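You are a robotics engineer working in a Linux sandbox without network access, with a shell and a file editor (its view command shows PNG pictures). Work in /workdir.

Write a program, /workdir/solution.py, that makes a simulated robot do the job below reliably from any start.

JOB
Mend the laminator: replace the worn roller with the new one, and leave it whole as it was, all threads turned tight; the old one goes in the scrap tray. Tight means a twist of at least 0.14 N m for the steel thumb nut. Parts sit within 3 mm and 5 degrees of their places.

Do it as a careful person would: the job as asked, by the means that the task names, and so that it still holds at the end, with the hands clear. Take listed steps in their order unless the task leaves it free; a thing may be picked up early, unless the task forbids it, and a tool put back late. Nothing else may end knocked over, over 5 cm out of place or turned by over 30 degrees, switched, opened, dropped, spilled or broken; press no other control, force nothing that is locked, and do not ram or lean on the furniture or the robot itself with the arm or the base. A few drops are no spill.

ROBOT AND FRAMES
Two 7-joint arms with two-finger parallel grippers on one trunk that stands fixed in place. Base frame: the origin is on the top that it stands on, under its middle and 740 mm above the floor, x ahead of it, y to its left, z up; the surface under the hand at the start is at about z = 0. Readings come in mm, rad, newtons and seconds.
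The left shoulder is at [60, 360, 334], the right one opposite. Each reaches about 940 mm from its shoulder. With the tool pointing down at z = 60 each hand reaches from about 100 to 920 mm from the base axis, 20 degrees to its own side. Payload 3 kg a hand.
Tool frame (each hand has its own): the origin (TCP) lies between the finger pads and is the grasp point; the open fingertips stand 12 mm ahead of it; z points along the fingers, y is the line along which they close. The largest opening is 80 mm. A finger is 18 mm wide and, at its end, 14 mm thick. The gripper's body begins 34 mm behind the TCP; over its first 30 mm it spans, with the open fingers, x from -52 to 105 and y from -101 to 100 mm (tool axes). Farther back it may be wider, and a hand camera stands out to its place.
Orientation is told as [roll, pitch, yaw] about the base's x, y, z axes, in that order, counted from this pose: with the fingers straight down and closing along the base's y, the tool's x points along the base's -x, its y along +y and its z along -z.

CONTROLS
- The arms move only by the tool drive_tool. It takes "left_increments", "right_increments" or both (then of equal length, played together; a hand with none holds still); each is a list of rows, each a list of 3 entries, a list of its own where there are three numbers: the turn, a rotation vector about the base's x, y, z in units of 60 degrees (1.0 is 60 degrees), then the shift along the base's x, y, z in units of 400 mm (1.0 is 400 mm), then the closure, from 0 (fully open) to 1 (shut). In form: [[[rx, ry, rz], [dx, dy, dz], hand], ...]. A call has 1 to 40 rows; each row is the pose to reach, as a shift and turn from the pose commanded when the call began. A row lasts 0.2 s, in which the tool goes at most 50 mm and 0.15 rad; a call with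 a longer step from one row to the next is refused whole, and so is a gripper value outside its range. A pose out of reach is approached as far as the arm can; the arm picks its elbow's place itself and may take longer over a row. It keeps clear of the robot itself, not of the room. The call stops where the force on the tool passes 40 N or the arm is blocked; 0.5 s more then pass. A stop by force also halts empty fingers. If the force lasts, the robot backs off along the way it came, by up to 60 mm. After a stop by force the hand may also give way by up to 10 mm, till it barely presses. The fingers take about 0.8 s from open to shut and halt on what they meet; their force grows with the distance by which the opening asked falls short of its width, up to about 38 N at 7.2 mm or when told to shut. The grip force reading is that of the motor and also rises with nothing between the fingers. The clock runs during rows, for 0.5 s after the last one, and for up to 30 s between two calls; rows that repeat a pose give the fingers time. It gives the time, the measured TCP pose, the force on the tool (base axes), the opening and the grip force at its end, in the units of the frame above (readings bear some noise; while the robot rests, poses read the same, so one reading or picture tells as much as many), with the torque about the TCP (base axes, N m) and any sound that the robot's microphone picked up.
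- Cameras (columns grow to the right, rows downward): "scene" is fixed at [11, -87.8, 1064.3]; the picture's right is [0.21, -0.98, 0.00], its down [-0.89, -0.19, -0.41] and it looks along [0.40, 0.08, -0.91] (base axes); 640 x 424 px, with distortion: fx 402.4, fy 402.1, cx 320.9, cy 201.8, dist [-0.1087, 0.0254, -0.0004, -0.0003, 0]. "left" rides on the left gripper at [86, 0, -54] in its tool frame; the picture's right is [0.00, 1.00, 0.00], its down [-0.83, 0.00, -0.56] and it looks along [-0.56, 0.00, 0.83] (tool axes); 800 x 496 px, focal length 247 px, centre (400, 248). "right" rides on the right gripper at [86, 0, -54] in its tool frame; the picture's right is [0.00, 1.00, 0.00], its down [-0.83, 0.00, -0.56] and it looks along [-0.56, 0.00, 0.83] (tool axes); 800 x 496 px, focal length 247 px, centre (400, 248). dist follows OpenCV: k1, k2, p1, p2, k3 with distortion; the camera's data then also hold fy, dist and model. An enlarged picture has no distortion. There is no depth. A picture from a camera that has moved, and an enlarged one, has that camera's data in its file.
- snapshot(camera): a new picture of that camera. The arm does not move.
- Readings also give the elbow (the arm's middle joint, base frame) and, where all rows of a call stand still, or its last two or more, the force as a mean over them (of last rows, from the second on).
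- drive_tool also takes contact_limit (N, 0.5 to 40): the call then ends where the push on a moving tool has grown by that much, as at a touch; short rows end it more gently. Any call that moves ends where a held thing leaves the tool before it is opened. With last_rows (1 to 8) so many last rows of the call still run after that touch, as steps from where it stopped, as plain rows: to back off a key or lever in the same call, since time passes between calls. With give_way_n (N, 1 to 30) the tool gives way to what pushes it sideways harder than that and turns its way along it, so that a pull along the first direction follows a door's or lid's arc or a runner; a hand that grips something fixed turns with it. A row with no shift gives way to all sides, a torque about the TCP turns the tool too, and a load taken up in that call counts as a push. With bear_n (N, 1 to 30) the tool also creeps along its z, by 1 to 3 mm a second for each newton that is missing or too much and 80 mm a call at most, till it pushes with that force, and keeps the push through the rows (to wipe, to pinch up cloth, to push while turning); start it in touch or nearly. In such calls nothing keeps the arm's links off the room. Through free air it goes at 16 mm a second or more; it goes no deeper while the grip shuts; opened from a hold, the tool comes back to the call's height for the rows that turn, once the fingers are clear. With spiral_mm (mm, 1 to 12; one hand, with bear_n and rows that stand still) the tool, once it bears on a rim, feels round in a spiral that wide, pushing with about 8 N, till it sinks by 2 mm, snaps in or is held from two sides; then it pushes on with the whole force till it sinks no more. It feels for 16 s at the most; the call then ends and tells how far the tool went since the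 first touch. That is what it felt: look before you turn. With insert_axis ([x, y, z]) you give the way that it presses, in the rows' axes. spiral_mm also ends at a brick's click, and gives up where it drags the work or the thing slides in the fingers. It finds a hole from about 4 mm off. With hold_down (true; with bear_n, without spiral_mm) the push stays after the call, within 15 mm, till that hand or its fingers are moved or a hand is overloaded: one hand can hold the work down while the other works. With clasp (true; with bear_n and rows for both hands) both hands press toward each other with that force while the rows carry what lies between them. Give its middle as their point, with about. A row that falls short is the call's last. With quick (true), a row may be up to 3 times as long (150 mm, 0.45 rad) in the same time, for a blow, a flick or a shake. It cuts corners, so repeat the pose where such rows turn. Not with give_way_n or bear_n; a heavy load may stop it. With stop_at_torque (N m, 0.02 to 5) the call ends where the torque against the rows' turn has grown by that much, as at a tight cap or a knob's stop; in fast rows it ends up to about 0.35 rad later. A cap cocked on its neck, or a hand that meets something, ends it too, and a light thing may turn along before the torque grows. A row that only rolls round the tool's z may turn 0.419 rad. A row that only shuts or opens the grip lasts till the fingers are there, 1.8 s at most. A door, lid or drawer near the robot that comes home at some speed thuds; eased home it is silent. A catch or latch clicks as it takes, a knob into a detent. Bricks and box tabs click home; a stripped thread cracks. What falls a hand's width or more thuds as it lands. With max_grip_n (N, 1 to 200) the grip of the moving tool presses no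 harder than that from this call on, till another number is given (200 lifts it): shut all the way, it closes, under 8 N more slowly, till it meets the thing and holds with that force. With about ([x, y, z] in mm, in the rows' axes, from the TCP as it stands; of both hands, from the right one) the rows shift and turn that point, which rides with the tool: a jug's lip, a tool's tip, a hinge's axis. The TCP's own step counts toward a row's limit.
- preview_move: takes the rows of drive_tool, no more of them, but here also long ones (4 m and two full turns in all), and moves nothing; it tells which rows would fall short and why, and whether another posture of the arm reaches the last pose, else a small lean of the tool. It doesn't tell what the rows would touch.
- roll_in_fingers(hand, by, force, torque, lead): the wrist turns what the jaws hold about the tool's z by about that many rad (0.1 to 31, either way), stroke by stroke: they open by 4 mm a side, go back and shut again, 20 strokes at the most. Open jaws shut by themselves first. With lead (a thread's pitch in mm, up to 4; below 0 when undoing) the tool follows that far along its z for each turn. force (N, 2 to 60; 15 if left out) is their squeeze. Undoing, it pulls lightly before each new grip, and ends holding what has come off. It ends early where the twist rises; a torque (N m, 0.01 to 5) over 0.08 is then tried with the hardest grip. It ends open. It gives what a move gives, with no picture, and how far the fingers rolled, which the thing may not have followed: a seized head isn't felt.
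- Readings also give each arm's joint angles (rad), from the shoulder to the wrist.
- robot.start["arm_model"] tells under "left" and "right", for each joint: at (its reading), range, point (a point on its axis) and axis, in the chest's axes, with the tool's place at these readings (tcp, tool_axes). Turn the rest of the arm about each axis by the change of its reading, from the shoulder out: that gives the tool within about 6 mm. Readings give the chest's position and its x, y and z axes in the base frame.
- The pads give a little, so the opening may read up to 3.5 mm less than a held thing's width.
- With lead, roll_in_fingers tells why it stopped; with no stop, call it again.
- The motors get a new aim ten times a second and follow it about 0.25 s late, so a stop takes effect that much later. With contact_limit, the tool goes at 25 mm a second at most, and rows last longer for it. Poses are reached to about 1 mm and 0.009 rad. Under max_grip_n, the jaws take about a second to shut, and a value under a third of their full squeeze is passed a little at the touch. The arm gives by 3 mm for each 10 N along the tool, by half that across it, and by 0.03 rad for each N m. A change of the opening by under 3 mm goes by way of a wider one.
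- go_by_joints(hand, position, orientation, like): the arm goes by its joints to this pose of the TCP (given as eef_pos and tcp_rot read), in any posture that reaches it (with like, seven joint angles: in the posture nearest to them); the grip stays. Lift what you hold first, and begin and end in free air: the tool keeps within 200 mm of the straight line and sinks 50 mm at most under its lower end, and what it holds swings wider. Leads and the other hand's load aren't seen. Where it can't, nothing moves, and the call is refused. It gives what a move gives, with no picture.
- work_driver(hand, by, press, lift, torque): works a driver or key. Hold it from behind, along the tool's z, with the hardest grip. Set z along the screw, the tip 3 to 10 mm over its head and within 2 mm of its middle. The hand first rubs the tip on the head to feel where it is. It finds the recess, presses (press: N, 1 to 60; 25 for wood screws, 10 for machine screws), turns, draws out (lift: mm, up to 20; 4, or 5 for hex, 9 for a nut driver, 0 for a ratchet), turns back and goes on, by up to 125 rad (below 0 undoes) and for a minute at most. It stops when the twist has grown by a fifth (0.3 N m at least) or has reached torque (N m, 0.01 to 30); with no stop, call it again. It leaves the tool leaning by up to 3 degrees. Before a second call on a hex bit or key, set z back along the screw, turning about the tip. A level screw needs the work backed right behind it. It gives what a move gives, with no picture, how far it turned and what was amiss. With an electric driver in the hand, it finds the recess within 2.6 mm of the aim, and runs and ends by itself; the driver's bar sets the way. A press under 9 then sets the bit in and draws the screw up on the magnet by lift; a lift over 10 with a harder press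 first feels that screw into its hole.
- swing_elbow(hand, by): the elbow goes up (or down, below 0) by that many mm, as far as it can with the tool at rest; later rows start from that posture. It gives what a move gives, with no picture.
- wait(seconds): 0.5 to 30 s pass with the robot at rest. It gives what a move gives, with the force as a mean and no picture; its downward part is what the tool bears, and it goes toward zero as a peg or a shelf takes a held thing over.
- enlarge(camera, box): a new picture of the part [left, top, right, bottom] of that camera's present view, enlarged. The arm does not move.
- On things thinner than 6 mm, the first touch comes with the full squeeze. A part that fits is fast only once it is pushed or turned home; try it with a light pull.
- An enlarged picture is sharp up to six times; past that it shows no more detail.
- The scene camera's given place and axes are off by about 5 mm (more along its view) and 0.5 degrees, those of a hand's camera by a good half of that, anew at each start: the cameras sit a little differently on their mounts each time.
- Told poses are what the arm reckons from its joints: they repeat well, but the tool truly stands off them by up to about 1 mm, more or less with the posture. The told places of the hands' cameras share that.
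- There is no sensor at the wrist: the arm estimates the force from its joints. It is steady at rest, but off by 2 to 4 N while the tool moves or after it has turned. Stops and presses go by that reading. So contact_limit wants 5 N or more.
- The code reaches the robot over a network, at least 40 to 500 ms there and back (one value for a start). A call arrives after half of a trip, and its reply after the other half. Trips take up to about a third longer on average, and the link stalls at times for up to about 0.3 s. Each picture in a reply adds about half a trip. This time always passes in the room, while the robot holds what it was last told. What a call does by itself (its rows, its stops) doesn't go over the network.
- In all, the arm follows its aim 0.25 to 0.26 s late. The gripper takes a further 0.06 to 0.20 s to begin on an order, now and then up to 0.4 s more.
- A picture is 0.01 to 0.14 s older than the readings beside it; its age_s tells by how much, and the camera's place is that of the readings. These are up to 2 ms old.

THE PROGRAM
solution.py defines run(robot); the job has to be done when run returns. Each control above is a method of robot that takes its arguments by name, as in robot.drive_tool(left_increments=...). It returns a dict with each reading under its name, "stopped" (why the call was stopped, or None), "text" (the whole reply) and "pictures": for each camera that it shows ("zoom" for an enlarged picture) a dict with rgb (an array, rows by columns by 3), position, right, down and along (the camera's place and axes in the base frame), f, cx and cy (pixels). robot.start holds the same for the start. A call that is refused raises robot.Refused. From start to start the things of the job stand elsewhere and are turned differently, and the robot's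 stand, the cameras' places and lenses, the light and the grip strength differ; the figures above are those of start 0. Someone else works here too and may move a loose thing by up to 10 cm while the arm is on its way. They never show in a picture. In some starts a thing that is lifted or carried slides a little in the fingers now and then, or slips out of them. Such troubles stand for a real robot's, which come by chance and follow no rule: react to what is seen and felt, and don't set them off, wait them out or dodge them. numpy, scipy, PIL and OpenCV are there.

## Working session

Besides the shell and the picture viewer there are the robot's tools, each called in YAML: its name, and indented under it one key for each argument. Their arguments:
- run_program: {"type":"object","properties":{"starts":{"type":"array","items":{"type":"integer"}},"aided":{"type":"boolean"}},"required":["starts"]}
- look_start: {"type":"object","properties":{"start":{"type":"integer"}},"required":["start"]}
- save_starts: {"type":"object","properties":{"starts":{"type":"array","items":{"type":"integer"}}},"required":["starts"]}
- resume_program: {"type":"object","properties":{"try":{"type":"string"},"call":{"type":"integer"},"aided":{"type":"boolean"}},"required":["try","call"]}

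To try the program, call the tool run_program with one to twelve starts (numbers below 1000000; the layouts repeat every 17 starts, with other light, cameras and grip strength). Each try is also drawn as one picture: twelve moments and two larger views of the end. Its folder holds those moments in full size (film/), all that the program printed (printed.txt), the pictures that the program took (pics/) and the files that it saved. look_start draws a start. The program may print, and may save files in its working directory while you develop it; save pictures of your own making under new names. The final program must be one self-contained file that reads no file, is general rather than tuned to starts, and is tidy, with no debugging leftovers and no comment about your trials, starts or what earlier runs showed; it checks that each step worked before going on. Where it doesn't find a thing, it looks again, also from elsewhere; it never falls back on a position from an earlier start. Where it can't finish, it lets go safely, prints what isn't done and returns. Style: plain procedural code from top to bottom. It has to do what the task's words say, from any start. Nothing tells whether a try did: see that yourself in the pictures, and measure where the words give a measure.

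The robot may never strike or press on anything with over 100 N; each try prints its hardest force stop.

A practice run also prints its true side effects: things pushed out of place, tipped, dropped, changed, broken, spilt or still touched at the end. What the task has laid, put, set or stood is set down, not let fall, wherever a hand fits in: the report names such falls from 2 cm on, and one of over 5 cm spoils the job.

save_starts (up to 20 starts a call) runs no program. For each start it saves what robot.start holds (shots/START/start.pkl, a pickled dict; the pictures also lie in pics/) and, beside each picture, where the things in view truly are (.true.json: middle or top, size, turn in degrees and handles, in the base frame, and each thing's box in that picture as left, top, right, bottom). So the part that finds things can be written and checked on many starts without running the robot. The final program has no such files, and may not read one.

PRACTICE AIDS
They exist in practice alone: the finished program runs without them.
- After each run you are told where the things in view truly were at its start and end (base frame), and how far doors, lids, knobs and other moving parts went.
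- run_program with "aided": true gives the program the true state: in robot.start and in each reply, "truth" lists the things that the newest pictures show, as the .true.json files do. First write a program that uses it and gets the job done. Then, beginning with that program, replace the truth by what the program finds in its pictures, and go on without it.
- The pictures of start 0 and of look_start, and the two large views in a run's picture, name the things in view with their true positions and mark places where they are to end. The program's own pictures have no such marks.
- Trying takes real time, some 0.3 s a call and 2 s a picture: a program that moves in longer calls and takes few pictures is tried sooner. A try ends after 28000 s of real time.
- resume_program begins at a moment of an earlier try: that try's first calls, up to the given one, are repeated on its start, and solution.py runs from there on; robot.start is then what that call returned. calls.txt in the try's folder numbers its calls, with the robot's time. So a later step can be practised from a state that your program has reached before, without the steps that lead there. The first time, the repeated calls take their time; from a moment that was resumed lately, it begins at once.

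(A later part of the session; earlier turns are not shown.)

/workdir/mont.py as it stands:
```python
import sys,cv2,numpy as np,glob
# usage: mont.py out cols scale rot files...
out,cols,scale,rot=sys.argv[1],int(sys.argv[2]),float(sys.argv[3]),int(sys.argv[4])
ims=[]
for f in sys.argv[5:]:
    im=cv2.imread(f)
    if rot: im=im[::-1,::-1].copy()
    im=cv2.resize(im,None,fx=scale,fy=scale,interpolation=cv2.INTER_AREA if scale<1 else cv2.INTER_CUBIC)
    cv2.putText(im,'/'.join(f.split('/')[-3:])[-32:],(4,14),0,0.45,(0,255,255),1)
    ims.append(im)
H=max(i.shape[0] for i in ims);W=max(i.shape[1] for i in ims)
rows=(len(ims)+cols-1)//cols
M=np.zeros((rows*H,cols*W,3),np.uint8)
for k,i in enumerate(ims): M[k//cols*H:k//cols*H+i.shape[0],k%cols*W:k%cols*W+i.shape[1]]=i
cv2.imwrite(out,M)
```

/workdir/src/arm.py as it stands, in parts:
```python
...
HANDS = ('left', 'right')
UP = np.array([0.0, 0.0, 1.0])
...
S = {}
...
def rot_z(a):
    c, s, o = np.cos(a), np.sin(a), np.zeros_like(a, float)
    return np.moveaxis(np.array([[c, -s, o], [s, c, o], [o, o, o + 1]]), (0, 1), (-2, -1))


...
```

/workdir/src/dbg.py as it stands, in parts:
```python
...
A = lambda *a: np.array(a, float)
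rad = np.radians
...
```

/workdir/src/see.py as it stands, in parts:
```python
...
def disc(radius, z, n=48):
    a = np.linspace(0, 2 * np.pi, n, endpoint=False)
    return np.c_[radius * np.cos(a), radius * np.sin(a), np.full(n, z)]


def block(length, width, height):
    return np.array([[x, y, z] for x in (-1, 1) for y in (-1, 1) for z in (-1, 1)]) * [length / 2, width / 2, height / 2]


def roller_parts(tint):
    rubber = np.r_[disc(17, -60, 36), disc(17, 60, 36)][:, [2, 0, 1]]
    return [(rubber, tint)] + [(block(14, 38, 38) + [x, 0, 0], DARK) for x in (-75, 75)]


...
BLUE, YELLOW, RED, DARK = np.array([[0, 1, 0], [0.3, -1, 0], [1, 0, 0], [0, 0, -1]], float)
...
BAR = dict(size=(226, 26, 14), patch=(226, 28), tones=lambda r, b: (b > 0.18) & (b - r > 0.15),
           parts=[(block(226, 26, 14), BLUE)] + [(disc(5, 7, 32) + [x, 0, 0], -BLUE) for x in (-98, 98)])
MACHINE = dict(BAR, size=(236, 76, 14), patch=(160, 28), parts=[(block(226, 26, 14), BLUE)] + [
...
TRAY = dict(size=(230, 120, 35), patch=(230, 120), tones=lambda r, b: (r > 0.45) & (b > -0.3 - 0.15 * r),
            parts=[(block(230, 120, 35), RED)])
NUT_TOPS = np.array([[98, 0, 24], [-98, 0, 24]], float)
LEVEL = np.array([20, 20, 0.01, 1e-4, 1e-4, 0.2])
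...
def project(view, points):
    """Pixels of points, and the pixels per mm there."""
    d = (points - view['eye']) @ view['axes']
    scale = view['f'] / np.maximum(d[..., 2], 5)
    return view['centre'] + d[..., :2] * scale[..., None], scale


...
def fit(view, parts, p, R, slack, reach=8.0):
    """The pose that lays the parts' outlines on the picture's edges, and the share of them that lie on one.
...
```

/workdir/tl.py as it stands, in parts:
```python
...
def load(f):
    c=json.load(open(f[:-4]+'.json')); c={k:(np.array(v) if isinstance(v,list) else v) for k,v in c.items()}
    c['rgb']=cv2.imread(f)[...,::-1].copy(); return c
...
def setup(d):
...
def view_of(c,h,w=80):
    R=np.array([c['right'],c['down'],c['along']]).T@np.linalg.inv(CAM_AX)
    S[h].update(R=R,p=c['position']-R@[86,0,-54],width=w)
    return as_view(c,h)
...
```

View /workdir/v/a.png

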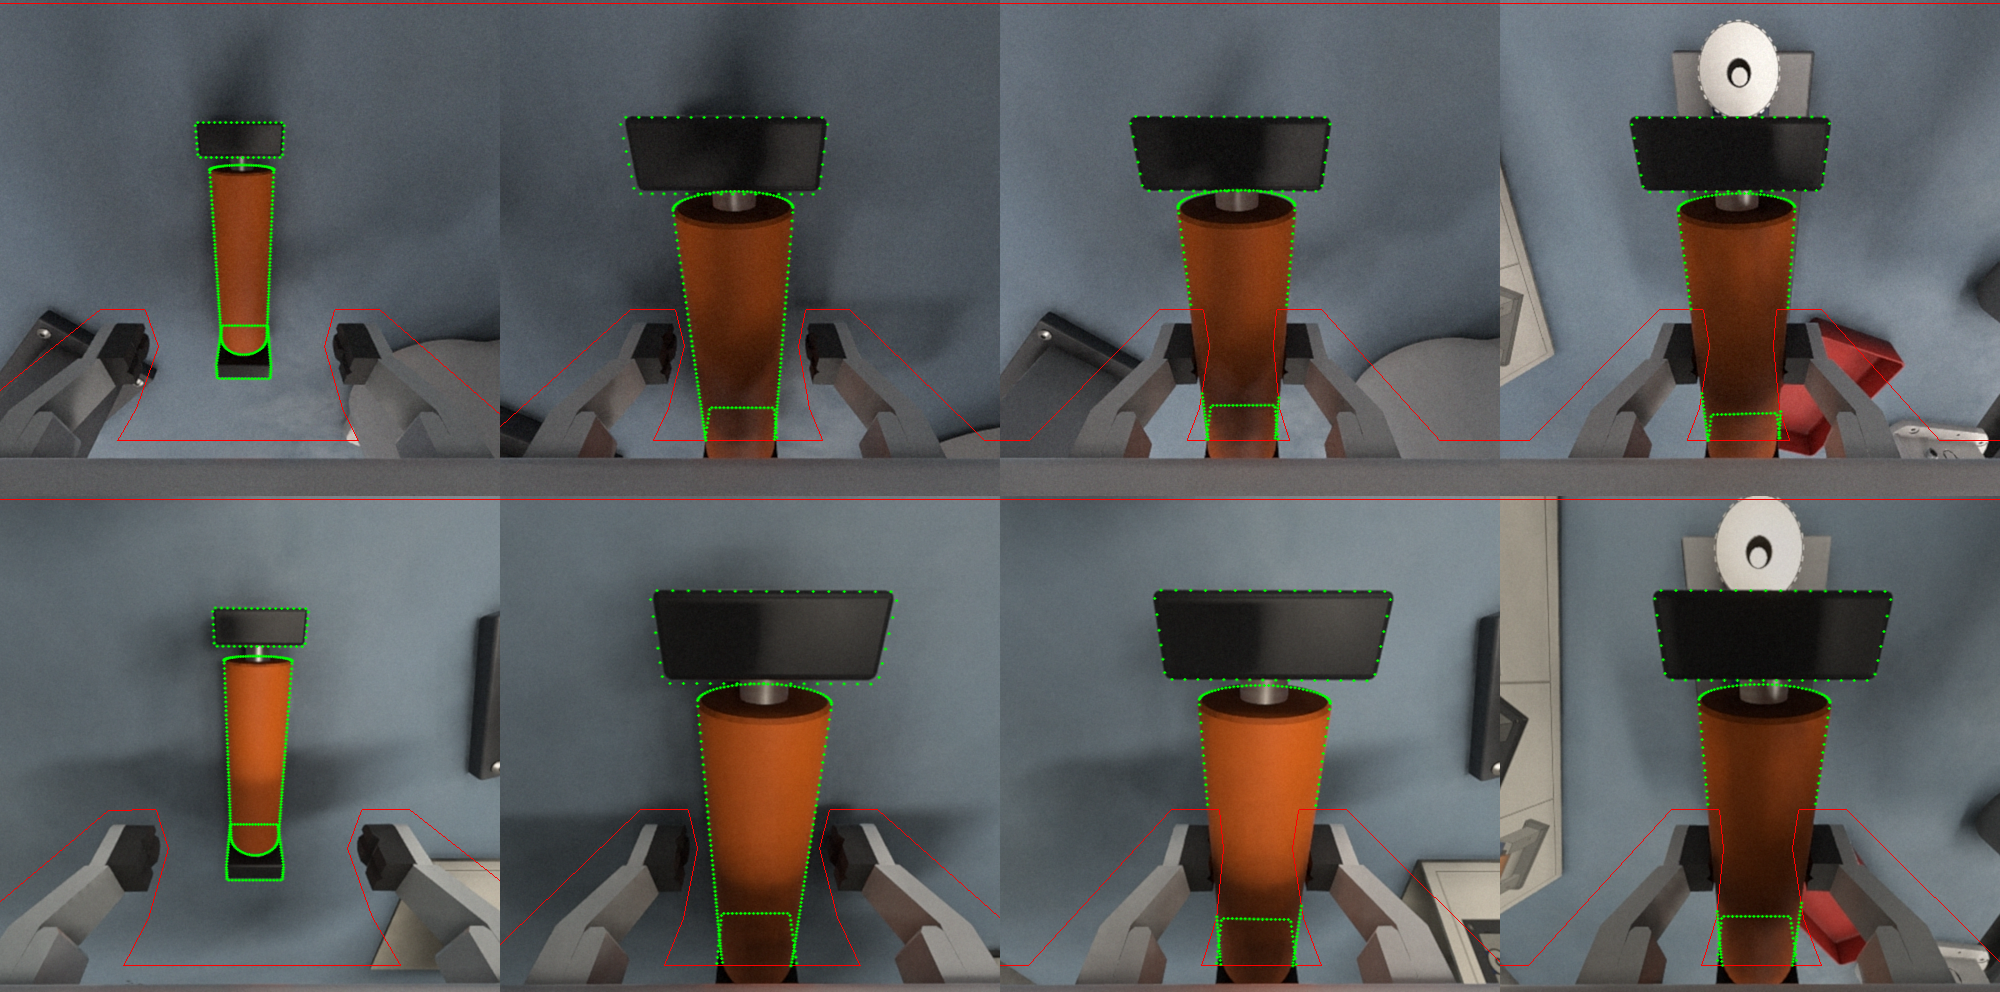

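```bash
cd /workdir && python3 - <<'EOF'
s=open('/workdir/src/see.py').read()
s=s.replace('''def block(length, width, height):
    return np.array([[x, y, z] for x in (-1, 1) for y in (-1, 1) for z in (-1, 1)]) * [length / 2, width / 2, height / 2]
''','''def block(length, width, height, bevel):
    corners = np.array([[x, y, z] for x in (-1, 1) for y in (-1, 1) for z in (-1, 1)])
    return np.concatenate([corners * (np.divide([length, width, height], 2) - bevel * (1 - face)) for face in np.eye(3)])
''').replace('block(14, 38, 38)','block(14, 38, 38, 1)').replace('block(226, 26, 14)','block(226, 26, 14, 1)').replace('block(230, 120, 35)','block(230, 120, 35, 3)')
open('/workdir/src/see.py','w').write(s)
EOF
cat > t8.py <<'EOF'
exec(open('tl.py').read())
import re
C=pickle.load(open('v/mounts.pkl','rb'))
V=[]
for d in sorted(glob.glob('runs/022_*')):
    T=[(A(*eval(m[0])),float(m[1])) for m in re.findall(r'T roller (\[.*?\]) (\S+)',open(d+'/printed.txt').read())]
    fs=sorted(glob.glob(f'{d}/pics/*_right.png'))[6:]
    if len(fs)<5: continue
    setup(d); h='right'; S[h]['mount'],S[h]['bench tones']=C[d][h][:2]
    V.append((view_of(load(fs[1]),h,56),T[0],view_of(load(fs[0]),h,80)))
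for bev,r,hl,bx in [(0.01,17,60,75),(.6,17,60,75),(1,17,60,75),(1.4,17,60,75),(1,16.8,60,75),(1,17.2,60,75),(1,17,59.5,75),(1,17,60.5,75),(1,17,60,75.5),(1,17,60,74.5)]:
    parts=[(np.r_[disc(r,-hl,36),disc(r,hl,36)][:,[2,0,1]],YELLOW)]+[(block(14,38,38,bev)+[x,0,0],DARK) for x in (-bx,bx)]
    o=[]
    for v,(P,y),v0 in V:
        p0,R0,s0=fit(v0,parts,P,rot_z(rad(y)),LEVEL)
        R0=R0 if (v['eye']-p0)@R0[:,0]>0 else R0@rot_z(np.pi)
        p,R,su=fit(v,parts,p0,R0,A(4,.5,3,.05,.1,.02))
        o.append([s0,su,*((p-p0)@R0),np.degrees(R[2,0])])
    print(bev,r,hl,bx,np.mean(o,0),np.std(o,0))
EOF
python3 t8.py
```

```text
0.01 17 60 75 [ 0.87  0.81 -0.06  0.07 -0.21 -0.98] [0.02 0.02 0.2  0.09 0.46 0.28]
0.6 17 60 75 [ 0.89  0.82  0.02  0.07 -0.11 -0.62] [0.01 0.02 0.23 0.1  0.52 0.36]
1 17 60 75 [ 0.89  0.8   0.1   0.08 -0.08 -0.35] [0.01 0.03 0.26 0.1  0.5  0.36]
1.4 17 60 75 [ 0.89  0.78  0.16  0.09 -0.08 -0.15] [0.02 0.03 0.28 0.1  0.51 0.39]
1 16.8 60 75 [ 0.88  0.83  0.04  0.08  0.47 -0.58] [0.02 0.02 0.25 0.09 0.45 0.28]
1 17.2 60 75 [ 0.88  0.76  0.21  0.11 -0.82  0.  ] [0.01 0.03 0.27 0.1  0.59 0.53]
1 17 59.5 75 [ 0.88  0.84  0.2   0.09 -0.38 -0.03] [0.02 0.02 0.22 0.09 0.41 0.28]
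1 17 60.5 75 [ 0.86  0.73  0.16  0.09 -0.2  -0.21] [0.02 0.03 0.3  0.11 0.49 0.39]
1 17 60 75.5 [ 0.89  0.85  0.15  0.09 -0.4  -0.01] [0.01 0.01 0.21 0.1  0.42 0.29]
1 17 60 74.5 [ 0.82  0.73  0.95  0.08 -0.17 -0.24] [0.03 0.03 0.86 0.11 0.55 0.49]
```

```bash
cd /workdir && sed -i 's/disc(17, -60, 36), disc(17, 60, 36)/disc(17, -59.5, 36), disc(17, 59.5, 36)/' src/see.py && for r in 009 010 016 018 020; do echo $r $(ls runs/${r}_start0/pics/*.png | sed 's/.*\///' | grep -v -e zoom -e scene | tail -14); done; python3 mont.py v/a.png 4 0.6 0 $(for r in 009 010 016 018 020; do ls runs/${r}_start0/pics/*.png | grep -v -e zoom -e scene | tail -4; done)
```

```text
009 032_left.png 034_left.png 039_left.png 049_left.png 057_left.png 059_left.png 062_left.png 067_left.png 069_left.png 072_left.png 082_left.png 084_left.png 089_left.png 093_left.png
010 108_right.png 113_right.png 117_right.png 118_right.png 127_right.png 129_right.png 132_right.png 136_right.png 146_right.png 151_right.png 152_right.png 170_right.png 171_right.png
016 163_right.png 164_right.png 194_right.png 199_right.png 200_right.png
018 232_left.png 266_left.png
020 275_left.png 283_left.png 315_left.png 323_left.png
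```

View /workdir/v/a.png

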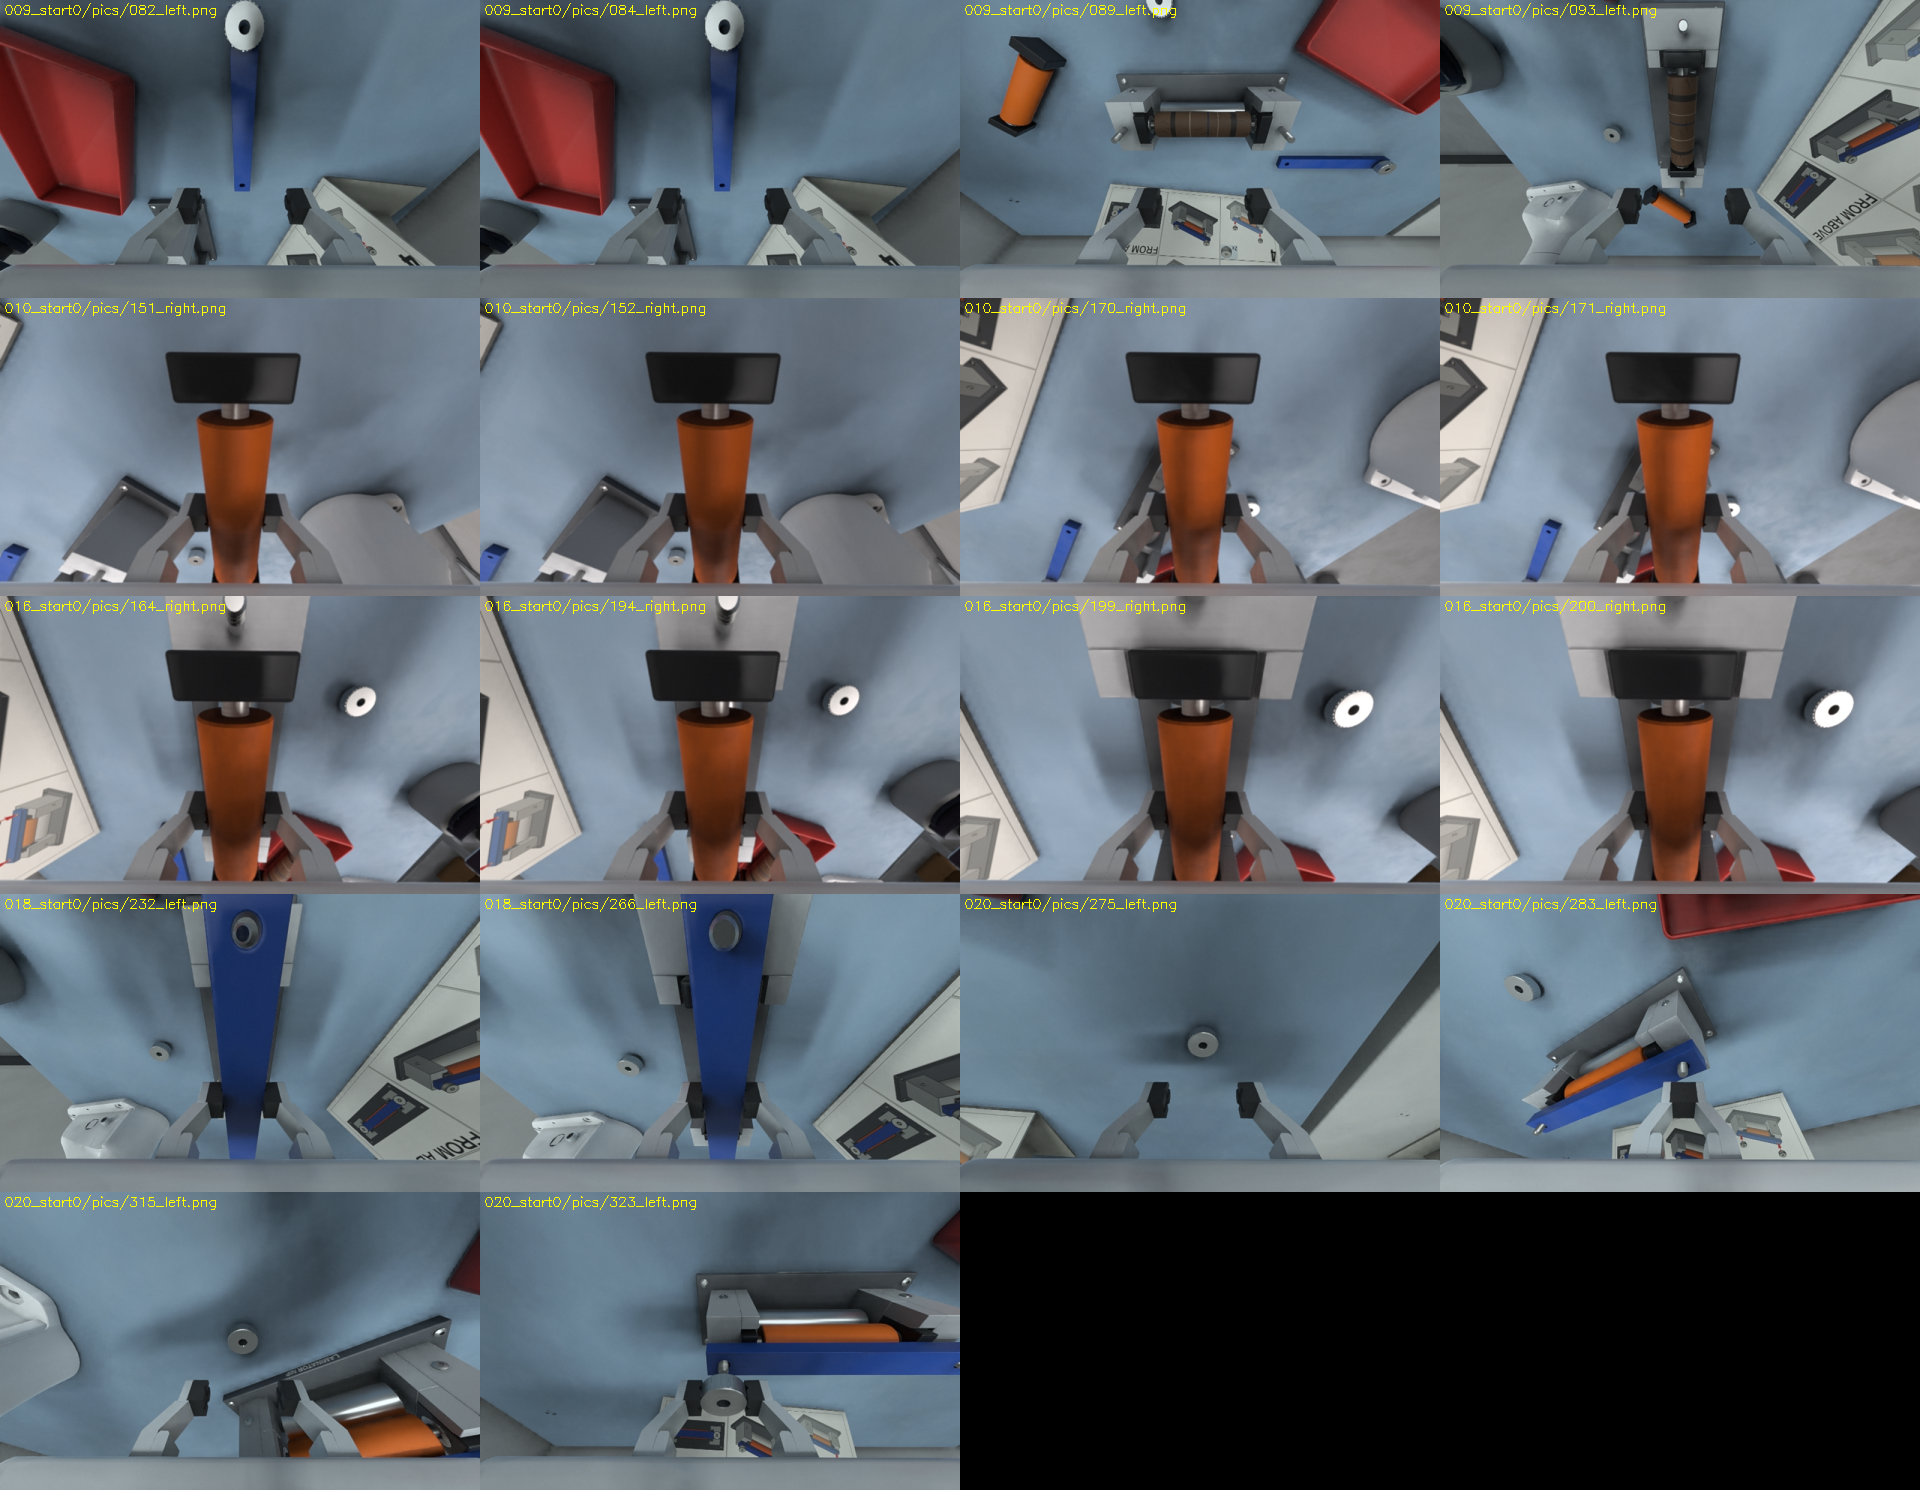

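```bash
cd /workdir && cat > t9.py <<'EOF'
exec(open('tl.py').read())
C=pickle.load(open('v/mounts.pkl','rb'))
ims=[]
for d in ('runs/022_start18','runs/022_start25','runs/022_start19'):
    setup(d)
    for h in HANDS:
        S[h]['mount'],S[h]['bench tones']=C[d][h][:2]
        for f in sorted(glob.glob(f'{d}/pics/*_{h}.png'))[1:6]:
            c=load(f); v=view_of(c,h); u=project(v,A(20,0,60))[0]
            if 60<u[0]<740 and 0<u[1]<420 and len(ims)<12:
                im=cv2.resize(c['rgb'][...,::-1],None,fx=3,fy=3,interpolation=cv2.INTER_CUBIC); im=(255*(im/255.)**.6).astype(np.uint8)
                for P,col in [(disc(40,0),(0,255,0)),(A(0,0,0)+np.arange(0,300,50)[:,None]*UP,(0,0,255)),(A(50,0,0)+np.arange(0,300,50)[:,None]*UP,(0,255,255))]:
                    for w in project(v,P)[0]: cv2.circle(im,tuple(int(a*3+1) for a in w),2,col,-1)
                im=cv2.copyMakeBorder(im,300,300,300,300,0); x,y=(u*3+300).astype(int)
                ims.append(im[y-240:y+240,x-240:x+240])
while len(ims)%4: ims.append(ims[0]*0)
cv2.imwrite('v/a.png',np.vstack([np.hstack(ims[i:i+4]) for i in range(0,len(ims),4)]))
EOF
python3 t9.py
```

```text
(no output)
```

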